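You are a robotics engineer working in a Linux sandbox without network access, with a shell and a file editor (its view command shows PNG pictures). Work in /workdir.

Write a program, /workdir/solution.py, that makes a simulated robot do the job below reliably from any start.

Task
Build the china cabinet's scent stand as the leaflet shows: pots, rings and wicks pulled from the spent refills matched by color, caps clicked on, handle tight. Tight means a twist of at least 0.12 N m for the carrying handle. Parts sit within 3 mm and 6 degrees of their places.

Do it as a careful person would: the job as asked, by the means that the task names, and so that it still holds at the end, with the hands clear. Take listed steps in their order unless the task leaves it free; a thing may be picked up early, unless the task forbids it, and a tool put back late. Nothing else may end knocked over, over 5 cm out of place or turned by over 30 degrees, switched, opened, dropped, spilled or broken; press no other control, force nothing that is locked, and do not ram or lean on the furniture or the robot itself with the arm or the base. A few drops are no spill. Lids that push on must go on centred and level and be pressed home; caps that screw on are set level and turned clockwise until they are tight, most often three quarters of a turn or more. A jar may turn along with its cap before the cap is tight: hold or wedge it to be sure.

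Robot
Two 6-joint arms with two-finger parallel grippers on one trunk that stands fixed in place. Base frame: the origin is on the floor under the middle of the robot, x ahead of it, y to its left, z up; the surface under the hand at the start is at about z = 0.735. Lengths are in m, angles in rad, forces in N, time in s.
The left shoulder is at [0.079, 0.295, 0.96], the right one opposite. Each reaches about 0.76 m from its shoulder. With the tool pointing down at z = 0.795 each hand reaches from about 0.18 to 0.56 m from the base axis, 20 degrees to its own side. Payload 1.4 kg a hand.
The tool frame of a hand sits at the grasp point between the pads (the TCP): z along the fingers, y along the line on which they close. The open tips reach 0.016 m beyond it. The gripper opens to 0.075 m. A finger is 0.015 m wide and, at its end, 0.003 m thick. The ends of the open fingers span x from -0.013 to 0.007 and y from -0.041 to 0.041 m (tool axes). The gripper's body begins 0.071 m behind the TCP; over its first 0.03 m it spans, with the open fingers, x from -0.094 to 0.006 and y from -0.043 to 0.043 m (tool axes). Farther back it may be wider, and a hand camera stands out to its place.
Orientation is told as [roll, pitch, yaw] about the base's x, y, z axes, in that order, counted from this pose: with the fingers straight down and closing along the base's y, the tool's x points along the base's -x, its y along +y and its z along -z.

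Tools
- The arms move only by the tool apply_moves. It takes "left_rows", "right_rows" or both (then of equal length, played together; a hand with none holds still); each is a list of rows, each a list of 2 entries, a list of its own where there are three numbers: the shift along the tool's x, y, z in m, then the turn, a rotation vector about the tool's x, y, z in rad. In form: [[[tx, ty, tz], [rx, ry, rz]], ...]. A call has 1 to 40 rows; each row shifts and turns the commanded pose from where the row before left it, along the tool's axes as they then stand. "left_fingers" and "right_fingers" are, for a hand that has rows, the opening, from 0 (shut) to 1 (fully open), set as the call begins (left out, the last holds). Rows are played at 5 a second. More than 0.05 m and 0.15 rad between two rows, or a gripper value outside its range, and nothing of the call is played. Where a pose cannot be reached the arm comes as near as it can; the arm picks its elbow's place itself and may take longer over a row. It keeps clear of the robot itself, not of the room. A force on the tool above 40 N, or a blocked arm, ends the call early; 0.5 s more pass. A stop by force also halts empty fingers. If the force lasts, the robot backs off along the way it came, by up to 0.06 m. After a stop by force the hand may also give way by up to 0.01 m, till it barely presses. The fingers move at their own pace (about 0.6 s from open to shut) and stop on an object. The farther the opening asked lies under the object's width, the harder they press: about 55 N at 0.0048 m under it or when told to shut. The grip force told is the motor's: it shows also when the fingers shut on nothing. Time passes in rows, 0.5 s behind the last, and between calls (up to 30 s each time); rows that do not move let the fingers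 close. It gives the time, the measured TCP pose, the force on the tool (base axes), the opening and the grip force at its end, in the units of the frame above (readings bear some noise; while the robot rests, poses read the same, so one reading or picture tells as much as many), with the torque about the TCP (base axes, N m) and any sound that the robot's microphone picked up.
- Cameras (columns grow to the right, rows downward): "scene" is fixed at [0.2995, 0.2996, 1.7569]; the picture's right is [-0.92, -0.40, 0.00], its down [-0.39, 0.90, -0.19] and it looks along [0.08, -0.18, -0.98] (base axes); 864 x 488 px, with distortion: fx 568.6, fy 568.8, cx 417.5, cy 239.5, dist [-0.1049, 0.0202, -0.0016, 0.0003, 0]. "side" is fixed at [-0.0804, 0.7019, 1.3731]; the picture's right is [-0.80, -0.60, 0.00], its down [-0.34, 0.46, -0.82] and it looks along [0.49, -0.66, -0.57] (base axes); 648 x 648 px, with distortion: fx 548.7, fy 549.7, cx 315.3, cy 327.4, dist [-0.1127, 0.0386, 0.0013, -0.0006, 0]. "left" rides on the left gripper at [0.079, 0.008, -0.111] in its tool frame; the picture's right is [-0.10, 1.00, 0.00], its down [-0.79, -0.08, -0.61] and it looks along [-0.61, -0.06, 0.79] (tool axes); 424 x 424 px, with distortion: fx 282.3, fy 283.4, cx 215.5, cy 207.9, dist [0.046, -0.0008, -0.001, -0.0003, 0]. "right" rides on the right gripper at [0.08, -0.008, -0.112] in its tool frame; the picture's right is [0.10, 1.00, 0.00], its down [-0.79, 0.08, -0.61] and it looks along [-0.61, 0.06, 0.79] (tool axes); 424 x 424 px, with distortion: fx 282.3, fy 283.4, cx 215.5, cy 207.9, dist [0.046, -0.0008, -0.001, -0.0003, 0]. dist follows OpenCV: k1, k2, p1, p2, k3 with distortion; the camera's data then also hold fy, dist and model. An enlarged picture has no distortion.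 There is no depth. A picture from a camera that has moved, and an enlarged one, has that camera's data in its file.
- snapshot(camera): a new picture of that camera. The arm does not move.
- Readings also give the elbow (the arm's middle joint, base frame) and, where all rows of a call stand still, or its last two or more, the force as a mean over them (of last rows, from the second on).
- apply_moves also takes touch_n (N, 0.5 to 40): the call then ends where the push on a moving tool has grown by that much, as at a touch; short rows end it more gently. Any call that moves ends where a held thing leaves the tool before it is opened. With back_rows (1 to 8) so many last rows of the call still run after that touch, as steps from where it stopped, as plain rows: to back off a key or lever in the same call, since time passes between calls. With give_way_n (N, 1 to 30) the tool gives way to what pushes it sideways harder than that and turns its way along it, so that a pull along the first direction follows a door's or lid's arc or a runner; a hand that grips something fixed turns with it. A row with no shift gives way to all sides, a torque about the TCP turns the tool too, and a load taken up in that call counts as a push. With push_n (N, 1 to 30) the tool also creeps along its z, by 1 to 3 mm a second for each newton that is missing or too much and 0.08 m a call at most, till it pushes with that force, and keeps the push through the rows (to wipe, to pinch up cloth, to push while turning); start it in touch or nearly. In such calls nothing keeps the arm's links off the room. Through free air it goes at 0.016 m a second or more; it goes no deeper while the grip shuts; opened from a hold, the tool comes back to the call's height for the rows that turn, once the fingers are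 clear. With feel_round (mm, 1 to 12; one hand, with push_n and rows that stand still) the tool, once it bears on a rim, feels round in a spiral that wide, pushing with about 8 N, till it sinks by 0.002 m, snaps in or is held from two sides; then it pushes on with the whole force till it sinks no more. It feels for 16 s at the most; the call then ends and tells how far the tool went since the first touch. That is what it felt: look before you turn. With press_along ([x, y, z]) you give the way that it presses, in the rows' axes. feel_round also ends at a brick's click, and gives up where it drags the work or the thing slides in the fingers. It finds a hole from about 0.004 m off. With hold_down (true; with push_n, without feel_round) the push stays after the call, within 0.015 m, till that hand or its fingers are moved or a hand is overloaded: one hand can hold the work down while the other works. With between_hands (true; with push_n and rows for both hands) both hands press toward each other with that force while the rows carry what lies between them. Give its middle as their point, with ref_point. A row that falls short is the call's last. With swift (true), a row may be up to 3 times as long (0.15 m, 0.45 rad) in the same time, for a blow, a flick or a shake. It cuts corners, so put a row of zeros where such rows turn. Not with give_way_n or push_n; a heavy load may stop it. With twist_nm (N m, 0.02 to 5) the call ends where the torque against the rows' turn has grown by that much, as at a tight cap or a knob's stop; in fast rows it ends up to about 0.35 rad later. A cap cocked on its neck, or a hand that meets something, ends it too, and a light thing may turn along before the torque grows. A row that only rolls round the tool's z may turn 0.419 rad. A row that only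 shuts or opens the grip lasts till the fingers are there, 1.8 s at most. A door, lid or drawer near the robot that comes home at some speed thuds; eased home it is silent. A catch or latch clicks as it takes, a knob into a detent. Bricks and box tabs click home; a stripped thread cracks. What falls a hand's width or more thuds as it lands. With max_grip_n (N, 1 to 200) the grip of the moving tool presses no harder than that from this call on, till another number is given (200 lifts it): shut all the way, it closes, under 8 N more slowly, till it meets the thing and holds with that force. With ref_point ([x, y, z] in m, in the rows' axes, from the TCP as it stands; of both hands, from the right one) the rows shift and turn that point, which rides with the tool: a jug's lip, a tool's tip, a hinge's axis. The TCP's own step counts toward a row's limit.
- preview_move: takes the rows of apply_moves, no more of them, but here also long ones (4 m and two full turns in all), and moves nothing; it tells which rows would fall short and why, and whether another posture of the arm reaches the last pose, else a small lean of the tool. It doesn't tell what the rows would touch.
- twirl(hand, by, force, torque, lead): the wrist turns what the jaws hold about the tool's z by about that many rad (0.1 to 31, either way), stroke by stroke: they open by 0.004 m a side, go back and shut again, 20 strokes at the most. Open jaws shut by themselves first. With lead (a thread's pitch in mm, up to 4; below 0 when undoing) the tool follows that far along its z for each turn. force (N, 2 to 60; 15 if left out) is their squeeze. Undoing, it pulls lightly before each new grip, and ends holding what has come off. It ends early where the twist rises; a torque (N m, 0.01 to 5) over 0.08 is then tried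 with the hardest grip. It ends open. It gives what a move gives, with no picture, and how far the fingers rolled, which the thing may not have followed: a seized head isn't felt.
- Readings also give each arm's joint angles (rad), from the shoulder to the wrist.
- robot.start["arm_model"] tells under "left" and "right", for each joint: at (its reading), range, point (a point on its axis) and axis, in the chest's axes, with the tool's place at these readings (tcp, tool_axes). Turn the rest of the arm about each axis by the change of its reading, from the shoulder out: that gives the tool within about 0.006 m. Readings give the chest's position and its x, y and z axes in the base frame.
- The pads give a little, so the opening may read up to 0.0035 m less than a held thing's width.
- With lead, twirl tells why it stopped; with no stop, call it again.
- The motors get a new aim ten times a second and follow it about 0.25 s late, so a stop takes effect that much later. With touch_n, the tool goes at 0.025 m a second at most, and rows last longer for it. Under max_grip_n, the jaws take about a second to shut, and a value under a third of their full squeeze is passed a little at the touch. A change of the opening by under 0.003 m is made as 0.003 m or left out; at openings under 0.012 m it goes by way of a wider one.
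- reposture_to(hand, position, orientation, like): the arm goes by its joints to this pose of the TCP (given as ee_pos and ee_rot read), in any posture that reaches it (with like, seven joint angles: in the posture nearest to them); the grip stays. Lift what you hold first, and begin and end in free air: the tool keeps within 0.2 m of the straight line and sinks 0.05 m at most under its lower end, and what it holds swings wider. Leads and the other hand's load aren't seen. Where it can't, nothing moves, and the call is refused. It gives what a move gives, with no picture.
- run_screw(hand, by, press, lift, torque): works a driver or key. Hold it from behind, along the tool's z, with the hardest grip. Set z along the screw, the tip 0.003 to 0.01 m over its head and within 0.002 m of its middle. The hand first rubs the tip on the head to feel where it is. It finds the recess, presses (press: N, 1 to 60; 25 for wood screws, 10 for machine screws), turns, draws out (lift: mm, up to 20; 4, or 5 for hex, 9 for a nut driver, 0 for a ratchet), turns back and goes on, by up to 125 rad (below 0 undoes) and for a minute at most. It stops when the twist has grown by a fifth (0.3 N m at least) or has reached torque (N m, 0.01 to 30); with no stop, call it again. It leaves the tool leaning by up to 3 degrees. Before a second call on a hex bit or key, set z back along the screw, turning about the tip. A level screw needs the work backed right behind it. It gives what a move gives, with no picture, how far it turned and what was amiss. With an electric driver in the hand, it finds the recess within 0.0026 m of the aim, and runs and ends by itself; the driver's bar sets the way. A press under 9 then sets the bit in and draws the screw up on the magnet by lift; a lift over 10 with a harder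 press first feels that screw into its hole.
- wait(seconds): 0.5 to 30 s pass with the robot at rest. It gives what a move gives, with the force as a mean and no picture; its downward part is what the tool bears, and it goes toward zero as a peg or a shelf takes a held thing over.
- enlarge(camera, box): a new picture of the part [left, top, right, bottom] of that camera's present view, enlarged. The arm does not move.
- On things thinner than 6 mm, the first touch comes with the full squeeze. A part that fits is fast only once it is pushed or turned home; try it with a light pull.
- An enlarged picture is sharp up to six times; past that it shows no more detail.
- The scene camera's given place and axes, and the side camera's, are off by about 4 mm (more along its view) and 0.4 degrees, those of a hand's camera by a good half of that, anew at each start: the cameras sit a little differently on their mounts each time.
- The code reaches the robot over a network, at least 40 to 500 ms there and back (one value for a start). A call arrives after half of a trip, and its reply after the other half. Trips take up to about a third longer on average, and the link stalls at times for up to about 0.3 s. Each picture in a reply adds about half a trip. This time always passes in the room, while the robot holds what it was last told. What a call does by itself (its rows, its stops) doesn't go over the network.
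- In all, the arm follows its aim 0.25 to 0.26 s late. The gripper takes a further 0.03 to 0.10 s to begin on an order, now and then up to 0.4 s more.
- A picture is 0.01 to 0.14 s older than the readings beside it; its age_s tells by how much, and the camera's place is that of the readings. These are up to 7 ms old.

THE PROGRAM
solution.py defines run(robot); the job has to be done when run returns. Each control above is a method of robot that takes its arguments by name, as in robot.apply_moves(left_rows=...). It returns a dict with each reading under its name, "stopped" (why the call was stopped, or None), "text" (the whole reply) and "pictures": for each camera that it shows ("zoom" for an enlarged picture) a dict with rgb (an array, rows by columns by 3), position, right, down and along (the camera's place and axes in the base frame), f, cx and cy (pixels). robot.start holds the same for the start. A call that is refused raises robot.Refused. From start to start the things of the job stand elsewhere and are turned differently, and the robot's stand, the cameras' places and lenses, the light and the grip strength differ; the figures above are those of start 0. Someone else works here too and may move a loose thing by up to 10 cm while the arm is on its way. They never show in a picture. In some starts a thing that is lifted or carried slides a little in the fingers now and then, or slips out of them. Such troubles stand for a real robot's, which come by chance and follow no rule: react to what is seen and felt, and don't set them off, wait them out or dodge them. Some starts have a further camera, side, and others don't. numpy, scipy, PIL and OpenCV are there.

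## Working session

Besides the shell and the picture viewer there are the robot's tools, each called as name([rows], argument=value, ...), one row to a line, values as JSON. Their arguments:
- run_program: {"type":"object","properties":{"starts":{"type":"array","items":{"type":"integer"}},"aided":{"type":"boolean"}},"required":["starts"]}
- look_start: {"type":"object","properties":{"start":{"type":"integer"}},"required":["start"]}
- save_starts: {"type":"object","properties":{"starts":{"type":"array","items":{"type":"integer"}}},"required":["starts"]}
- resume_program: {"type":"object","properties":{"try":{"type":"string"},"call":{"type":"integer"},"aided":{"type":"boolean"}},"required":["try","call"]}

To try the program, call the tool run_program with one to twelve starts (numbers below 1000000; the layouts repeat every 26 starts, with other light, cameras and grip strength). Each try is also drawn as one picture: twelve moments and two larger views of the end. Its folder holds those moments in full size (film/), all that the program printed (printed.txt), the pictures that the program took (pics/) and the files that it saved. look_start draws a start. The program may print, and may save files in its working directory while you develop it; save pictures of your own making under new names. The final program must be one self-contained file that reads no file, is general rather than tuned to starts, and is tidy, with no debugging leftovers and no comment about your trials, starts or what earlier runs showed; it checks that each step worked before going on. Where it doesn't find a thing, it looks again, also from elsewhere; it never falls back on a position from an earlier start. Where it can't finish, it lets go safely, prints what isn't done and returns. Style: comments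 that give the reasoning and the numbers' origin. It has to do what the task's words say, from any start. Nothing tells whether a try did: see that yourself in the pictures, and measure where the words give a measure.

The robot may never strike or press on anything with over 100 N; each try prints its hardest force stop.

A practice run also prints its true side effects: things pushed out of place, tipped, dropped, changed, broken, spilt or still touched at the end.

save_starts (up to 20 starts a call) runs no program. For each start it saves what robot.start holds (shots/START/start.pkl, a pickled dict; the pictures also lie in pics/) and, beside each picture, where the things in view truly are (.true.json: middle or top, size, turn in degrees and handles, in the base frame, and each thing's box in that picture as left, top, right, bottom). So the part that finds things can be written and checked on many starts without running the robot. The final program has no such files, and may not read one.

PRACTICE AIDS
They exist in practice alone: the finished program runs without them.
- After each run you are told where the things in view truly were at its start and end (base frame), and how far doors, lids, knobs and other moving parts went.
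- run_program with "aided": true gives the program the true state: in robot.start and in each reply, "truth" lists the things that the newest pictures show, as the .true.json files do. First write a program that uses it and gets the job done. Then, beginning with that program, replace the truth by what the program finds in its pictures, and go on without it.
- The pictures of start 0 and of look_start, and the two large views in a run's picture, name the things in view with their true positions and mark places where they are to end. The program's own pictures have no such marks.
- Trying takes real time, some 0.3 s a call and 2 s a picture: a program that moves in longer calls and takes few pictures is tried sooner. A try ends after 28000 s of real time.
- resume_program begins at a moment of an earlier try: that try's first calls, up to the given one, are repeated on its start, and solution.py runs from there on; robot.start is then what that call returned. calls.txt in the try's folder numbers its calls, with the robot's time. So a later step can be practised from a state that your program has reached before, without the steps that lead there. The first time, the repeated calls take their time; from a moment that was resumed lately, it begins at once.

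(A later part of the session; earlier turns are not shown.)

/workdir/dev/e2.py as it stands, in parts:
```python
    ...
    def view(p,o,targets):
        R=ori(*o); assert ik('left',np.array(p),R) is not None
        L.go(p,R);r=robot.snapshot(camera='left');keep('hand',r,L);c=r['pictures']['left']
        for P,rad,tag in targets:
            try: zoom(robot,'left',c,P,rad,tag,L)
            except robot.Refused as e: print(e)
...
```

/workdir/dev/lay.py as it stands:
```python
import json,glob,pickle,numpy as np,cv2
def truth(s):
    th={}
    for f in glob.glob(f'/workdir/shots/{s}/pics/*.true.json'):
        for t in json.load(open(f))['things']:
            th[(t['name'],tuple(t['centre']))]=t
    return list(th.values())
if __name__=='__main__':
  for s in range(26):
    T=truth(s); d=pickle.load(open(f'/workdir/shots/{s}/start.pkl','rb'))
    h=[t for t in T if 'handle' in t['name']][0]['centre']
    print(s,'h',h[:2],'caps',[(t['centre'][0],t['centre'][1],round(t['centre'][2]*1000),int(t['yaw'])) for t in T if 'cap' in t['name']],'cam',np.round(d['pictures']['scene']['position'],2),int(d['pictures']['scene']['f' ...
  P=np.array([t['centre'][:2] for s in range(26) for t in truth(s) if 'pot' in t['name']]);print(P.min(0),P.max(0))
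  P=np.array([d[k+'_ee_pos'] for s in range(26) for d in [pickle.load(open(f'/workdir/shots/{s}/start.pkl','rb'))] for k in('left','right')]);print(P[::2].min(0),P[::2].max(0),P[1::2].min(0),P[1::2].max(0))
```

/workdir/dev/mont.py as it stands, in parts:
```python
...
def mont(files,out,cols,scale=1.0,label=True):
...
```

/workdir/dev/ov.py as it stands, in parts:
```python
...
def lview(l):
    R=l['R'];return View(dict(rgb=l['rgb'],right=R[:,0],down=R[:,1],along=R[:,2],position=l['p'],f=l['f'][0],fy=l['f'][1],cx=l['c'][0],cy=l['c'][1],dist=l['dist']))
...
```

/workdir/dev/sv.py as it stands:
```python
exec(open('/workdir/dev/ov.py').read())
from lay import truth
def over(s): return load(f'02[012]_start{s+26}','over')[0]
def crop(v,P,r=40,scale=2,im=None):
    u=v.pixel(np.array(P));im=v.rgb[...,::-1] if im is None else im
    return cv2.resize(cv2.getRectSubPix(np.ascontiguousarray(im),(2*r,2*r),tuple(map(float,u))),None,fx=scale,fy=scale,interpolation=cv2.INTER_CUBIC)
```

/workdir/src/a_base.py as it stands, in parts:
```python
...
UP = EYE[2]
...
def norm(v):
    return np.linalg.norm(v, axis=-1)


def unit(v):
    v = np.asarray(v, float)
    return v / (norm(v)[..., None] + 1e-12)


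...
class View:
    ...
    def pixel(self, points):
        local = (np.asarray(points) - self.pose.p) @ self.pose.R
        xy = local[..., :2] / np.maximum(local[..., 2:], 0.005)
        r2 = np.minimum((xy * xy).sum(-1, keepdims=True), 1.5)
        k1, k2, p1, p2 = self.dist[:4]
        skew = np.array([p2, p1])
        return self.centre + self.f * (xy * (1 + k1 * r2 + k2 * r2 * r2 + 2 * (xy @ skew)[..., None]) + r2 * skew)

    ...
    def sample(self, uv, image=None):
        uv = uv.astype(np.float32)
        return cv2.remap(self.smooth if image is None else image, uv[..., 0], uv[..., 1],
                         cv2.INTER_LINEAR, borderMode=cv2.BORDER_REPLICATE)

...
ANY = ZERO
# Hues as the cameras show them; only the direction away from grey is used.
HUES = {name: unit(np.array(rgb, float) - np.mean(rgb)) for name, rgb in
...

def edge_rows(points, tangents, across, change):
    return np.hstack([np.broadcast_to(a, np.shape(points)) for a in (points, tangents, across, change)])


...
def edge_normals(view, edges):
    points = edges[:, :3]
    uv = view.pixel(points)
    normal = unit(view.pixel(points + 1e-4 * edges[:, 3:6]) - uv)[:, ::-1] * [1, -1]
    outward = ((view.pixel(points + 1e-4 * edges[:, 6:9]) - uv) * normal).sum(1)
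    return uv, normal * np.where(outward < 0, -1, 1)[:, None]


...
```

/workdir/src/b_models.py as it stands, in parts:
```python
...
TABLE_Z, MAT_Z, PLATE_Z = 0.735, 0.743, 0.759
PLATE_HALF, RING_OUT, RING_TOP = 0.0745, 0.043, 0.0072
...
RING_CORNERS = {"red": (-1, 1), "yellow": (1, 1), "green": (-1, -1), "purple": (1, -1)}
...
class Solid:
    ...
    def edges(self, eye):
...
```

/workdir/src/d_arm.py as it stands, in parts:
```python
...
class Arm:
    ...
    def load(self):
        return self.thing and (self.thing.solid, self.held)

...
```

View /workdir/pics/m1.png

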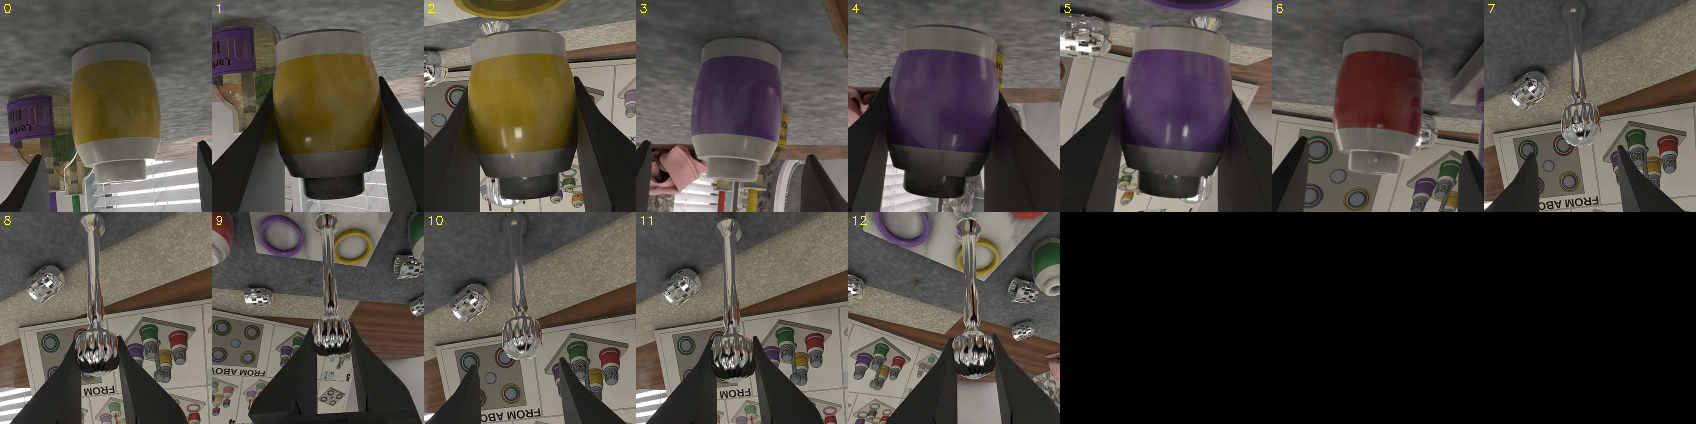

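```bash
cd /workdir && cat > dev/q2.py <<'E'
exec(open('/workdir/dev/sv.py').read())
ims=[l['rgb'][...,::-1].copy() for l in load('016','inspect','held')]+[l['rgb'][...,::-1].copy() for l in load('015','inspect','held')[12:13]]
mont(ims[:40],'/workdir/pics/m1.png',5,0.8)
E
python3 dev/q2.py
```

```text
(no output)
```

View /workdir/pics/m1.png

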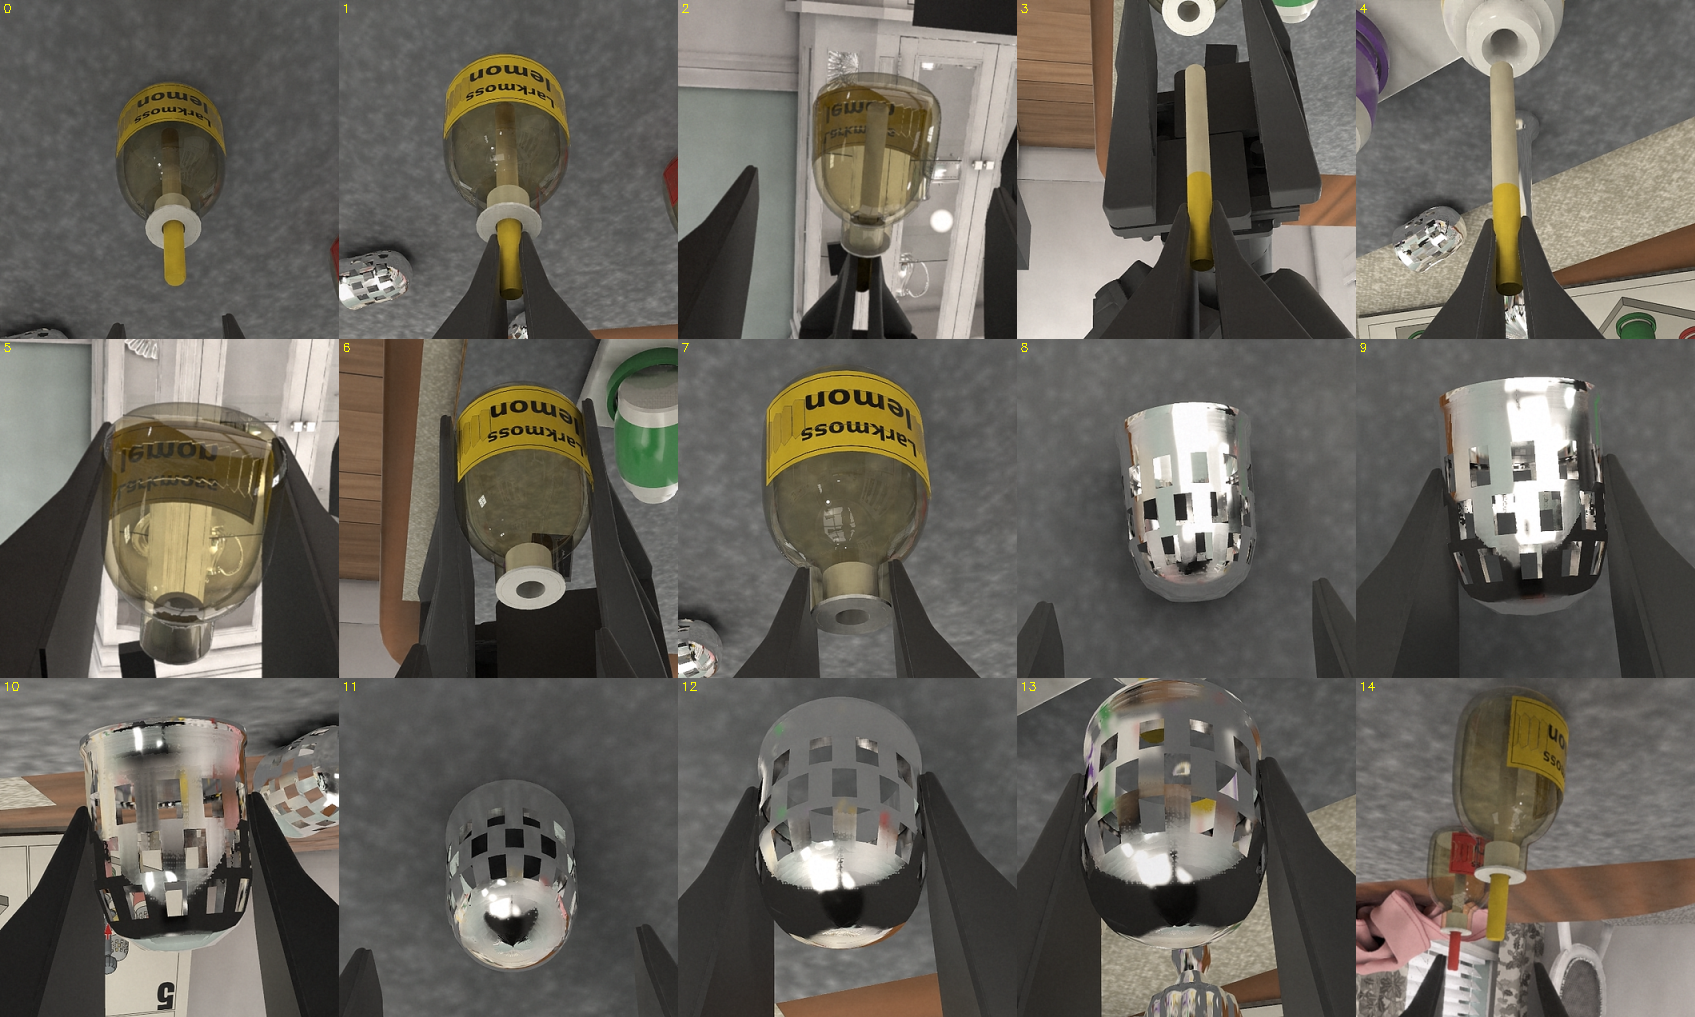

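```bash
cd /workdir && cat > dev/q3.py <<'E'
exec(open('/workdir/dev/sv.py').read())
H=[];C=[]
for s in range(26):
    l=over(s);v=lview(l)
    for t in l['truth']:
        if 'handle' in t['name']: H.append(crop(v,np.array(t['centre'])+[0,0,0.015],55,1.5))
        if 'cap' in t['name'] and t['tilt']<45: C.append(crop(v,t['centre'],55,1.5));print(s,t['centre'],t['tilt'])
mont(H+C,'/workdir/pics/m1.png',10,1)
E
python3 dev/q3.py
```

```text
4 [0.545, 0.127, 0.764] 0
6 [0.545, 0.227, 0.764] 0
13 [0.645, 0.177, 0.764] 0
22 [0.545, 0.227, 0.764] 0
22 [0.545, 0.302, 0.764] 0
```

View /workdir/pics/m1.png

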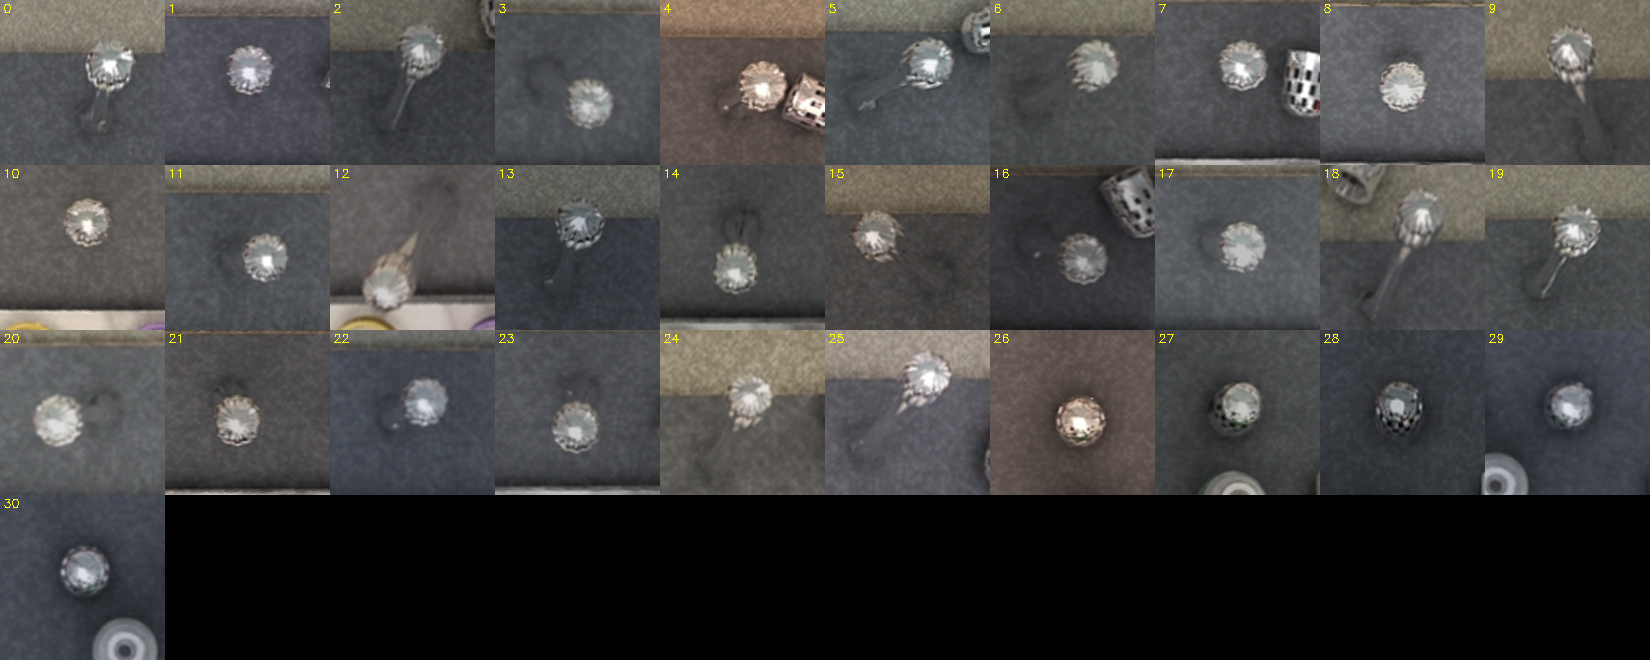

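```bash
cd /workdir && cat > dev/q4.py <<'E'
exec(open('/workdir/dev/sv.py').read())
import pickle
D={}
for s in range(26):
    l=over(s);D[s]=l
pickle.dump(D,open('/workdir/dev/overs.pkl','wb'))
# colour statistics per class, relative to the mat
for s in range(26):
    l=D[s];v=lview(l);T=l['truth']
    h=[t for t in T if 'handle' in t['name']]
    if not h: h=[t for t in truth(s) if 'handle' in t['name']]
    c=np.array(h[0]['centre'])-[0.115,0,0];c[2]=MAT_Z
    P=c+np.array([(x,y,0) for x in np.linspace(-.14,.14,15) for y in np.linspace(-.38,.38,30)])
    m=np.median(v.sample(v.pixel(P)[None])[0],0)
    st=c+[-.02,0,.016]
    out=[]
    for k,cn in RING_CORNERS.items():
        R=st+np.r_[cn,0]*RING_OUT+UP*.007;best=None
        q=np.log((cv2.getRectSubPix(v.smooth,(70,70),tuple(map(float,v.pixel(R))))+6)/(m+6)).reshape(-1,3);ch=q-q.mean(1,keepdims=True)
        i=np.argsort(-norm(ch))[:300];out.append(np.median(ch[i],0).round(2))
    print(s,m.round(),*out,len(T))
E
python3 dev/q4.py
```

```text
0 [87. 88. 92.] [ 0.49 -0.21 -0.28] [ 0.36  0.21 -0.57] [-0.15  0.27 -0.12] [ 0.04 -0.24  0.2 ] 16
1 [ 90.  90. 100.] [ 0.45 -0.2  -0.25] [ 0.31  0.17 -0.48] [-0.14  0.24 -0.1 ] [ 0.04 -0.21  0.17] 16
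2 [63. 65. 68.] [ 0.6  -0.26 -0.34] [ 0.41  0.25 -0.66] [-0.21  0.33 -0.13] [ 0.05 -0.27  0.22] 16
3 [81. 84. 88.] [ 0.52 -0.22 -0.3 ] [ 0.36  0.21 -0.58] [-0.18  0.3  -0.12] [ 0.04 -0.24  0.2 ] 16
4 [100.  87.  82.] [ 0.48 -0.2  -0.28] [ 0.34  0.2  -0.53] [-0.15  0.27 -0.12] [ 0.04 -0.23  0.19] 16
5 [78. 83. 88.] [ 0.51 -0.22 -0.3 ] [ 0.37  0.21 -0.57] [-0.17  0.3  -0.12] [ 0.05 -0.25  0.2 ] 16
6 [74. 75. 75.] [ 0.47 -0.2  -0.27] [ 0.34  0.19 -0.53] [-0.16  0.28 -0.12] [ 0.05 -0.24  0.19] 16
7 [90. 90. 93.] [ 0.47 -0.2  -0.27] [ 0.32  0.18 -0.5 ] [-0.17  0.29 -0.12] [ 0.04 -0.24  0.19] 16
8 [101. 102. 105.] [ 0.48 -0.21 -0.27] [ 0.31  0.19 -0.5 ] [-0.14  0.25 -0.11] [ 0.04 -0.2   0.17] 16
9 [78. 77. 77.] [ 0.54 -0.23 -0.31] [ 0.39  0.23 -0.62] [-0.17  0.3  -0.13] [ 0.04 -0.25  0.21] 16
10 [100.  95.  92.] [ 0.42 -0.17 -0.25] [ 0.28  0.15 -0.43] [-0.11  0.21 -0.11] [ 0.03 -0.18  0.14] 16
11 [79. 81. 85.] [ 0.45 -0.19 -0.25] [ 0.31  0.17 -0.48] [-0.13  0.24 -0.11] [ 0.04 -0.21  0.17] 16
12 [99. 94. 93.] [ 0.46 -0.19 -0.27] [ 0.3   0.18 -0.48] [-0.12  0.25 -0.13] [ 0.03 -0.19  0.16] 16
13 [55. 58. 64.] [ 0.53 -0.23 -0.3 ] [ 0.39  0.23 -0.62] [-0.17  0.29 -0.12] [ 0.05 -0.26  0.21] 15
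14 [74. 75. 74.] [ 0.46 -0.19 -0.27] [ 0.32  0.18 -0.5 ] [-0.14  0.26 -0.12] [ 0.04 -0.21  0.17] 16
15 [70. 68. 66.] [ 0.5  -0.21 -0.29] [ 0.36  0.2  -0.57] [-0.13  0.25 -0.12] [ 0.04 -0.23  0.19] 16
16 [60. 59. 63.] [ 0.52 -0.22 -0.3 ] [ 0.36  0.21 -0.56] [-0.17  0.3  -0.13] [ 0.05 -0.25  0.2 ] 16
17 [91. 93. 96.] [ 0.5  -0.21 -0.29] [ 0.34  0.2  -0.53] [-0.17  0.29 -0.12] [ 0.04 -0.23  0.19] 16
18 [72. 73. 75.] [ 0.55 -0.23 -0.31] [ 0.4   0.24 -0.64] [-0.18  0.3  -0.12] [ 0.04 -0.26  0.22] 16
19 [73. 75. 76.] [ 0.57 -0.24 -0.32] [ 0.4   0.24 -0.64] [-0.2   0.33 -0.13] [ 0.05 -0.26  0.22] 16
20 [101. 103. 104.] [ 0.49 -0.21 -0.28] [ 0.34  0.19 -0.52] [-0.16  0.27 -0.12] [ 0.04 -0.22  0.18] 16
21 [83. 81. 81.] [ 0.48 -0.2  -0.28] [ 0.34  0.19 -0.52] [-0.17  0.29 -0.13] [ 0.05 -0.24  0.19] 16
22 [68. 72. 82.] [ 0.54 -0.23 -0.31] [ 0.37  0.21 -0.58] [-0.18  0.31 -0.13] [ 0.05 -0.25  0.2 ] 16
23 [81. 83. 86.] [ 0.45 -0.19 -0.26] [ 0.31  0.17 -0.48] [-0.14  0.25 -0.11] [ 0.04 -0.21  0.17] 16
24 [93. 90. 87.] [ 0.53 -0.22 -0.31] [ 0.38  0.23 -0.62] [-0.17  0.29 -0.13] [ 0.04 -0.25  0.21] 15
25 [ 98.  97. 103.] [ 0.52 -0.23 -0.29] [ 0.37  0.22 -0.58] [-0.17  0.29 -0.12] [ 0.04 -0.26  0.22] 16
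```

```bash
cd /workdir && python3 - <<'E'
import re
a=open('src/a_base.py').read()
old=a[a.index("# Hues as the cameras show them"):a.index("def edge_rows")]
new='''# The four hues as the logarithm of red, green and blue over their mean, measured on the rings.
CHROMAS = {"red": (0.50, -0.21, -0.29), "yellow": (0.35, 0.20, -0.55), "green": (-0.16, 0.28, -0.12),
           "purple": (0.04, -0.24, 0.20)}
HUES = {name: unit(chroma) for name, chroma in CHROMAS.items()}


'''
a=a.replace(old,new)
a=a.rstrip()+'''


# ------------------------------------------------------------- coarse matching
# Before edges can be fitted, a model is slid over maps of clues. Each of its marks reads one map.

WAYS = 8  # the first maps hold edges, by their direction
WHITE, GLASS, METAL, SHINY, GROUND = range(WAYS, WAYS + 5)
TINT = {name: GROUND + 1 + i for i, name in enumerate(HUES)}


def ramp(x, low, high):
    return np.clip((x - low) / (high - low), 0, 1)


def blur(image, sigma):
    return cv2.GaussianBlur(image, (0, 0), sigma)


class Clues:
    """Maps of a view, 0 to 1 for edges and -1 to 1 for kinds of surface. Colours count against
    `grey`, the mat's, which takes out the light and the camera's cast; `slack` is in pixels."""

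    def __init__(self, view, grey, slack):
        self.view, self.maps = view, np.zeros((max(TINT.values()) + 1, view.height, view.width), np.float32)
        self.log = np.log((view.smooth + 6) / (grey + 6)).astype(np.float32)
        gx, gy = (cv2.Sobel(self.log, -1, *order, scale=1 / 8) for order in ((1, 0), (0, 1)))
        xx, xy, yy = (gx * gx).mean(2), (gx * gy).mean(2), (gy * gy).mean(2)
        self.slope = np.sqrt(xx + yy)
        disc = cv2.getStructuringElement(cv2.MORPH_ELLIPSE, (2 * slack + 1,) * 2)
        for way in range(WAYS):
            angle = 2 * np.pi * way / WAYS
            aligned = ((xx - yy) * np.float32(np.cos(angle)) + 2 * xy * np.float32(np.sin(angle))) / (xx + yy + 1e-9)
            # The mat's own grain has slopes of about 0.015 a pixel.
            edge = ramp(aligned, 0.5, 0.9) * self.slope ** 2 / (self.slope ** 2 + 0.035 ** 2)
            self.maps[way] = blur(cv2.dilate(edge, disc), 0.4 + slack / 2)
        self.chroma = self.log - self.log.mean(2, keepdims=True)
        for name, chroma in CHROMAS.items():
            along = self.chroma @ HUES[name].astype(np.float32)
            tinted = ramp(along / norm(chroma), 0.2, 0.5) * ramp(along / (norm(self.chroma) + 1e-6), 0.93, 0.97)
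            self.maps[TINT[name]] = 2 * blur(tinted, slack / 2) - 1

    def tell_surfaces(self):
        """For a view of the whole table, where the ground is the median colour over 9 cm."""
        small = cv2.resize(np.clip(self.log * 80 + 128, 0, 255).astype(np.uint8), None, fx=1 / 3, fy=1 / 3,
                           interpolation=cv2.INTER_AREA)
        ground = (cv2.resize(cv2.medianBlur(small, 35), self.log.shape[1::-1]).astype(np.float32) - 128) / 80
        change = self.log - ground
        lighter = change.mean(2)
        tinge = norm(change - lighter[..., None])
        busy = ramp(blur(self.slope, 2.5), 0.04, 0.09)
        strange = np.maximum.reduce([ramp(lighter, 0.12, 0.3), ramp(-lighter, 0.35, 0.6), ramp(tinge, 0.06, 0.13)])
        pale = ramp(norm(self.chroma), 0.2, 0.12)
        self.maps[WHITE] = 2 * ramp(self.log.mean(2), 0.15, 0.4) * pale - 1
        self.maps[GLASS] = 2 * ramp(tinge, 0.05, 0.12) * ramp(lighter, 0.2, 0.05) - 1
        self.maps[METAL] = 2 * np.maximum(busy, strange * pale / 2) - 1
        self.maps[SHINY] = 2 * ramp(lighter, 0.1, 0.35) - 1
        self.maps[GROUND] = 1 - 2 * strange
        self.strange = np.maximum(strange, busy)

    def read(self, points, layers, shifts):
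        """What each mark reads at each shift; 0 outside the picture."""
        uv = self.view.pixel(points + shifts[:, None]).round().astype(int)
        within = np.clip(uv, 0, [self.view.width - 1, self.view.height - 1])
        return self.maps[layers, within[..., 1], within[..., 0]] * (uv == within).all(-1)

    def along(self, edges, shifts):
        normal = edge_normals(self.view, edges)[1]
        ways = (np.arctan2(normal[:, 1], normal[:, 0]) * WAYS / np.pi).round().astype(int) % WAYS
        return self.read(edges[:, :3], ways, shifts)


def lattice(*axes):
    return np.stack(np.meshgrid(*axes, indexing="ij"), -1).reshape(-1, len(axes))


def span(half, step):
    return np.arange(-round(half / step), round(half / step) + 1) * step
'''
open('src/a_base.py','w').write(a)
E
cat >> dev/sv.py <<'E'
import pickle,time
OV=pickle.load(open('/workdir/dev/overs.pkl','rb'))
def over(s): return OV[s]
E
cat > dev/q5.py <<'E'
exec(open('/workdir/dev/sv.py').read())
ims=[]
for s in map(int,sys.argv[1:]):
    v=lview(over(s));P=lattice(np.arange(.28,.58,.01),span(.33,.01),[MAT_Z]);grey=np.median(v.sample(v.pixel(P)[None])[0],0)
    t=time.time();c=Clues(v,grey,1);c.tell_surfaces();print(time.time()-t)
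    m=lambda *k:np.clip(np.stack([c.maps[i] for i in k],-1)*127+128,0,255).astype(np.uint8)
    sl=np.s_[200:720,230:1130]
    ims+=[v.rgb[...,::-1][sl].copy(),m(WHITE,GLASS,METAL)[sl],m(TINT['purple'],TINT['green'],TINT['red'])[sl],np.clip(np.stack([c.maps[0],c.maps[4],c.strange],-1)*255,0,255).astype(np.uint8)[sl]]
mont(ims,'/workdir/pics/m1.png',2,0.9)
E
python3 dev/q5.py 18
```

```text
0.34180235862731934
```

View /workdir/pics/m1.png

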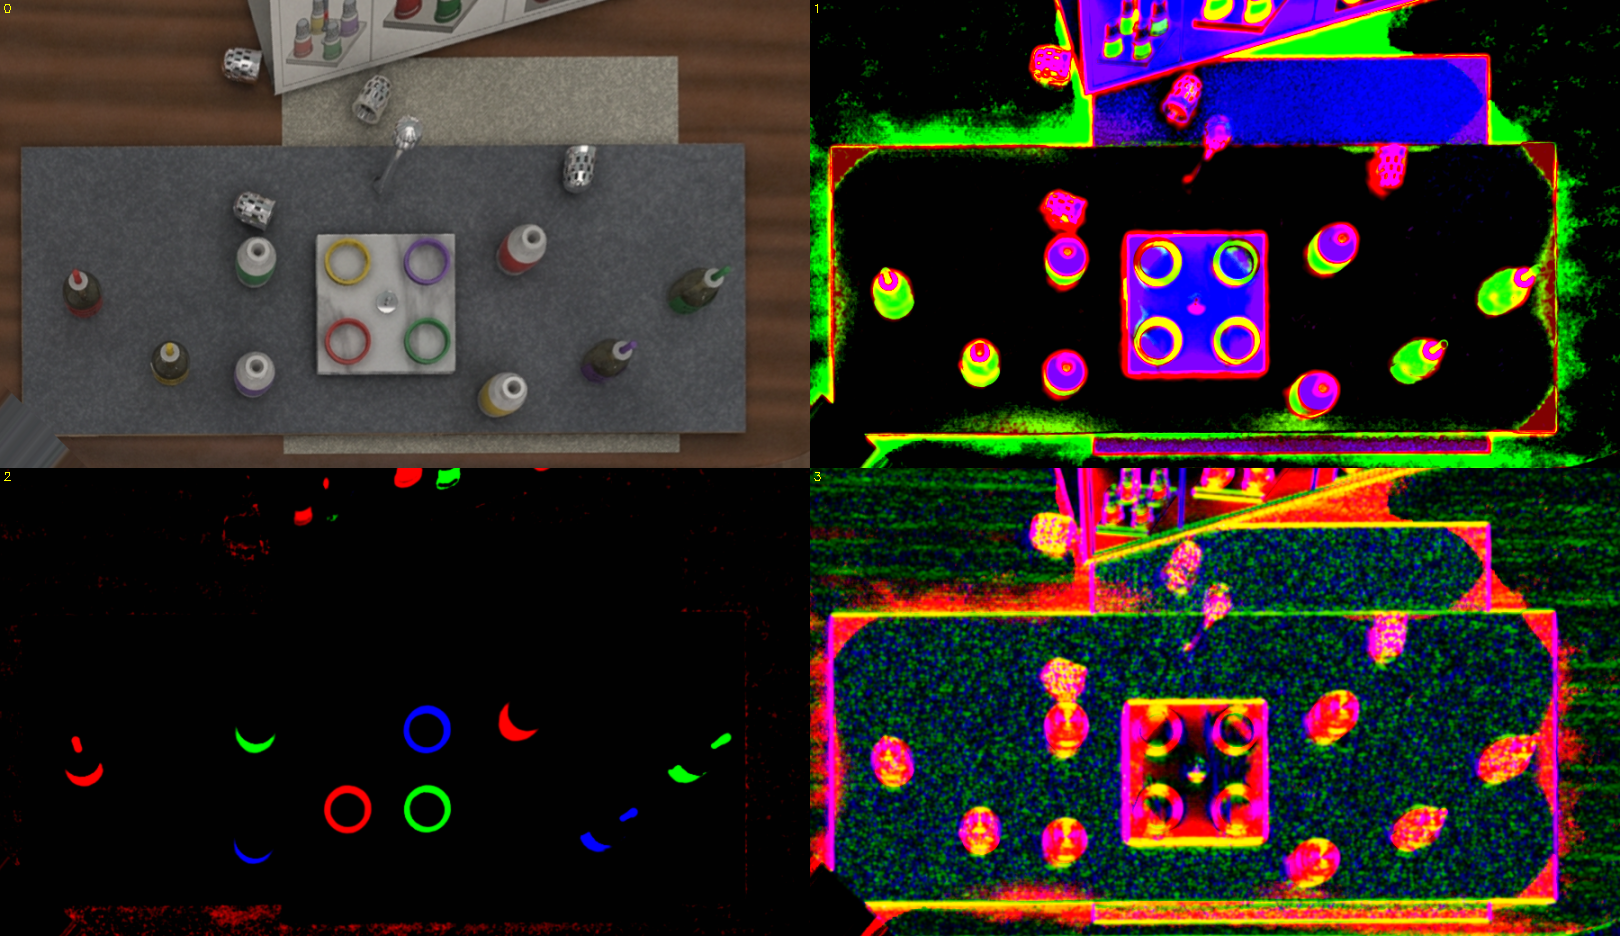

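```bash
cd /workdir && python3 - <<'E'
a=open('src/a_base.py').read()
a=a[:a.index("# ------------------------------------------------------------- coarse matching")]+'''# ------------------------------------------------------------- coarse matching
# Before edges can be fitted, a model is slid over maps of clues. Each of its marks reads one map.

WAYS = 8  # the first maps hold edges, by their direction
WHITE, GLASS, BUSY, DARK, TINTED = range(WAYS, WAYS + 5)
TINT = {name: TINTED + 1 + i for i, name in enumerate(HUES)}


def ramp(x, low, high):
    return np.clip((x - low) / (high - low), 0, 1)


def blur(image, sigma):
    return cv2.GaussianBlur(image, (0, 0), sigma)


def lattice(*axes):
    return np.stack(np.meshgrid(*axes, indexing="ij"), -1).reshape(-1, len(axes))


def span(half, step):
    return np.arange(-round(half / step), round(half / step) + 1) * step


class Clues:
    """Maps of a view, each from 0 to 1. Colours count against `grey`, the mat's, which takes
    out the light and the camera's cast. Marks may be `slack` pixels off."""

    def __init__(self, view, grey, slack):
        log = np.log((view.smooth + 6) / (grey + 6)).astype(np.float32)
        gx, gy = (cv2.Sobel(log, -1, *order, scale=1 / 8) for order in ((1, 0), (0, 1)))
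        xx, xy, yy = (gx * gx).mean(2), (gx * gy).mean(2), (gy * gy).mean(2)
        disc = cv2.getStructuringElement(cv2.MORPH_ELLIPSE, (2 * slack + 1,) * 2)
        maps = []
        for angle in np.arange(WAYS, dtype=np.float32) * 2 * np.pi / WAYS:
            aligned = ((xx - yy) * np.cos(angle) + 2 * xy * np.sin(angle)) / (xx + yy + 1e-9)
            # The mat's own grain has slopes of about 0.015 a pixel.
            edge = ramp(aligned, 0.5, 0.9) * (xx + yy) / (xx + yy + 0.035 ** 2)
            maps.append(blur(cv2.dilate(edge, disc), 0.4 + slack / 2))
        light = log.mean(2)
        chroma = log - light[..., None]
        strength = norm(chroma) + 1e-6
        along = {name: chroma @ hue.astype(np.float32) for name, hue in HUES.items()}
        tints = [ramp(along[name] / norm(CHROMAS[name]), 0.25, 0.55) * ramp(along[name] / strength, 0.94, 0.975) for name in HUES]
        olive = ramp(along["yellow"], 0.04, 0.1) * ramp(along["yellow"] / strength, 0.9, 0.95) * ramp(light, 0.25, 0.1)
        # Busy is where the picture changes in every direction, as it does not at a plain border.
        xx, xy, yy = (blur(m, 2.5 * slack) for m in (xx, xy, yy))
        busy = np.sqrt(np.maximum((xx + yy) / 2 - np.hypot((xx - yy) / 2, xy), 0))
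        tinted = np.max(tints, 0)
        maps += [ramp(light, 0.1, 0.35) * ramp(strength, 0.2, 0.12), np.maximum(olive, tinted), ramp(busy, 0.015, 0.045),
                 ramp(light, -0.03, -0.25), tinted, *tints]
        self.view, self.maps = view, np.array(maps, np.float32)

    def read(self, points, layers, shifts):
        """What each mark reads at each shift; 0 outside the picture."""
        uv = self.view.pixel(points + shifts[:, None]).round().astype(int)
        within = np.clip(uv, 0, [self.view.width - 1, self.view.height - 1])
        return self.maps[layers, within[..., 1], within[..., 0]] * (uv == within).all(-1)

    def ways(self, edges):
        normal = edge_normals(self.view, edges)[1]
        return (np.arctan2(normal[:, 1], normal[:, 0]) * WAYS / np.pi).round().astype(int) % WAYS
'''
open('src/a_base.py','w').write(a)
E
cat > dev/q5.py <<'E'
exec(open('/workdir/dev/sv.py').read())
ims=[]
for s in map(int,sys.argv[1:]):
    v=lview(over(s));P=lattice(np.arange(.28,.58,.01),span(.33,.01),[MAT_Z]);grey=np.median(v.sample(v.pixel(P)[None])[0],0)
    t=time.time();c=Clues(v,grey,1);print(time.time()-t)
    m=lambda *k:np.clip(np.stack([c.maps[i] for i in k],-1)*255,0,255).astype(np.uint8)
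    sl=np.s_[200:720,230:1130]
    ims+=[m(WHITE,GLASS,BUSY)[sl]]
mont(ims,'/workdir/pics/m1.png',2,0.85)
E
python3 dev/q5.py 18 13 4 10
```

```text
0.2954838275909424
0.27507495880126953
0.1901073455810547
0.19112133979797363
```

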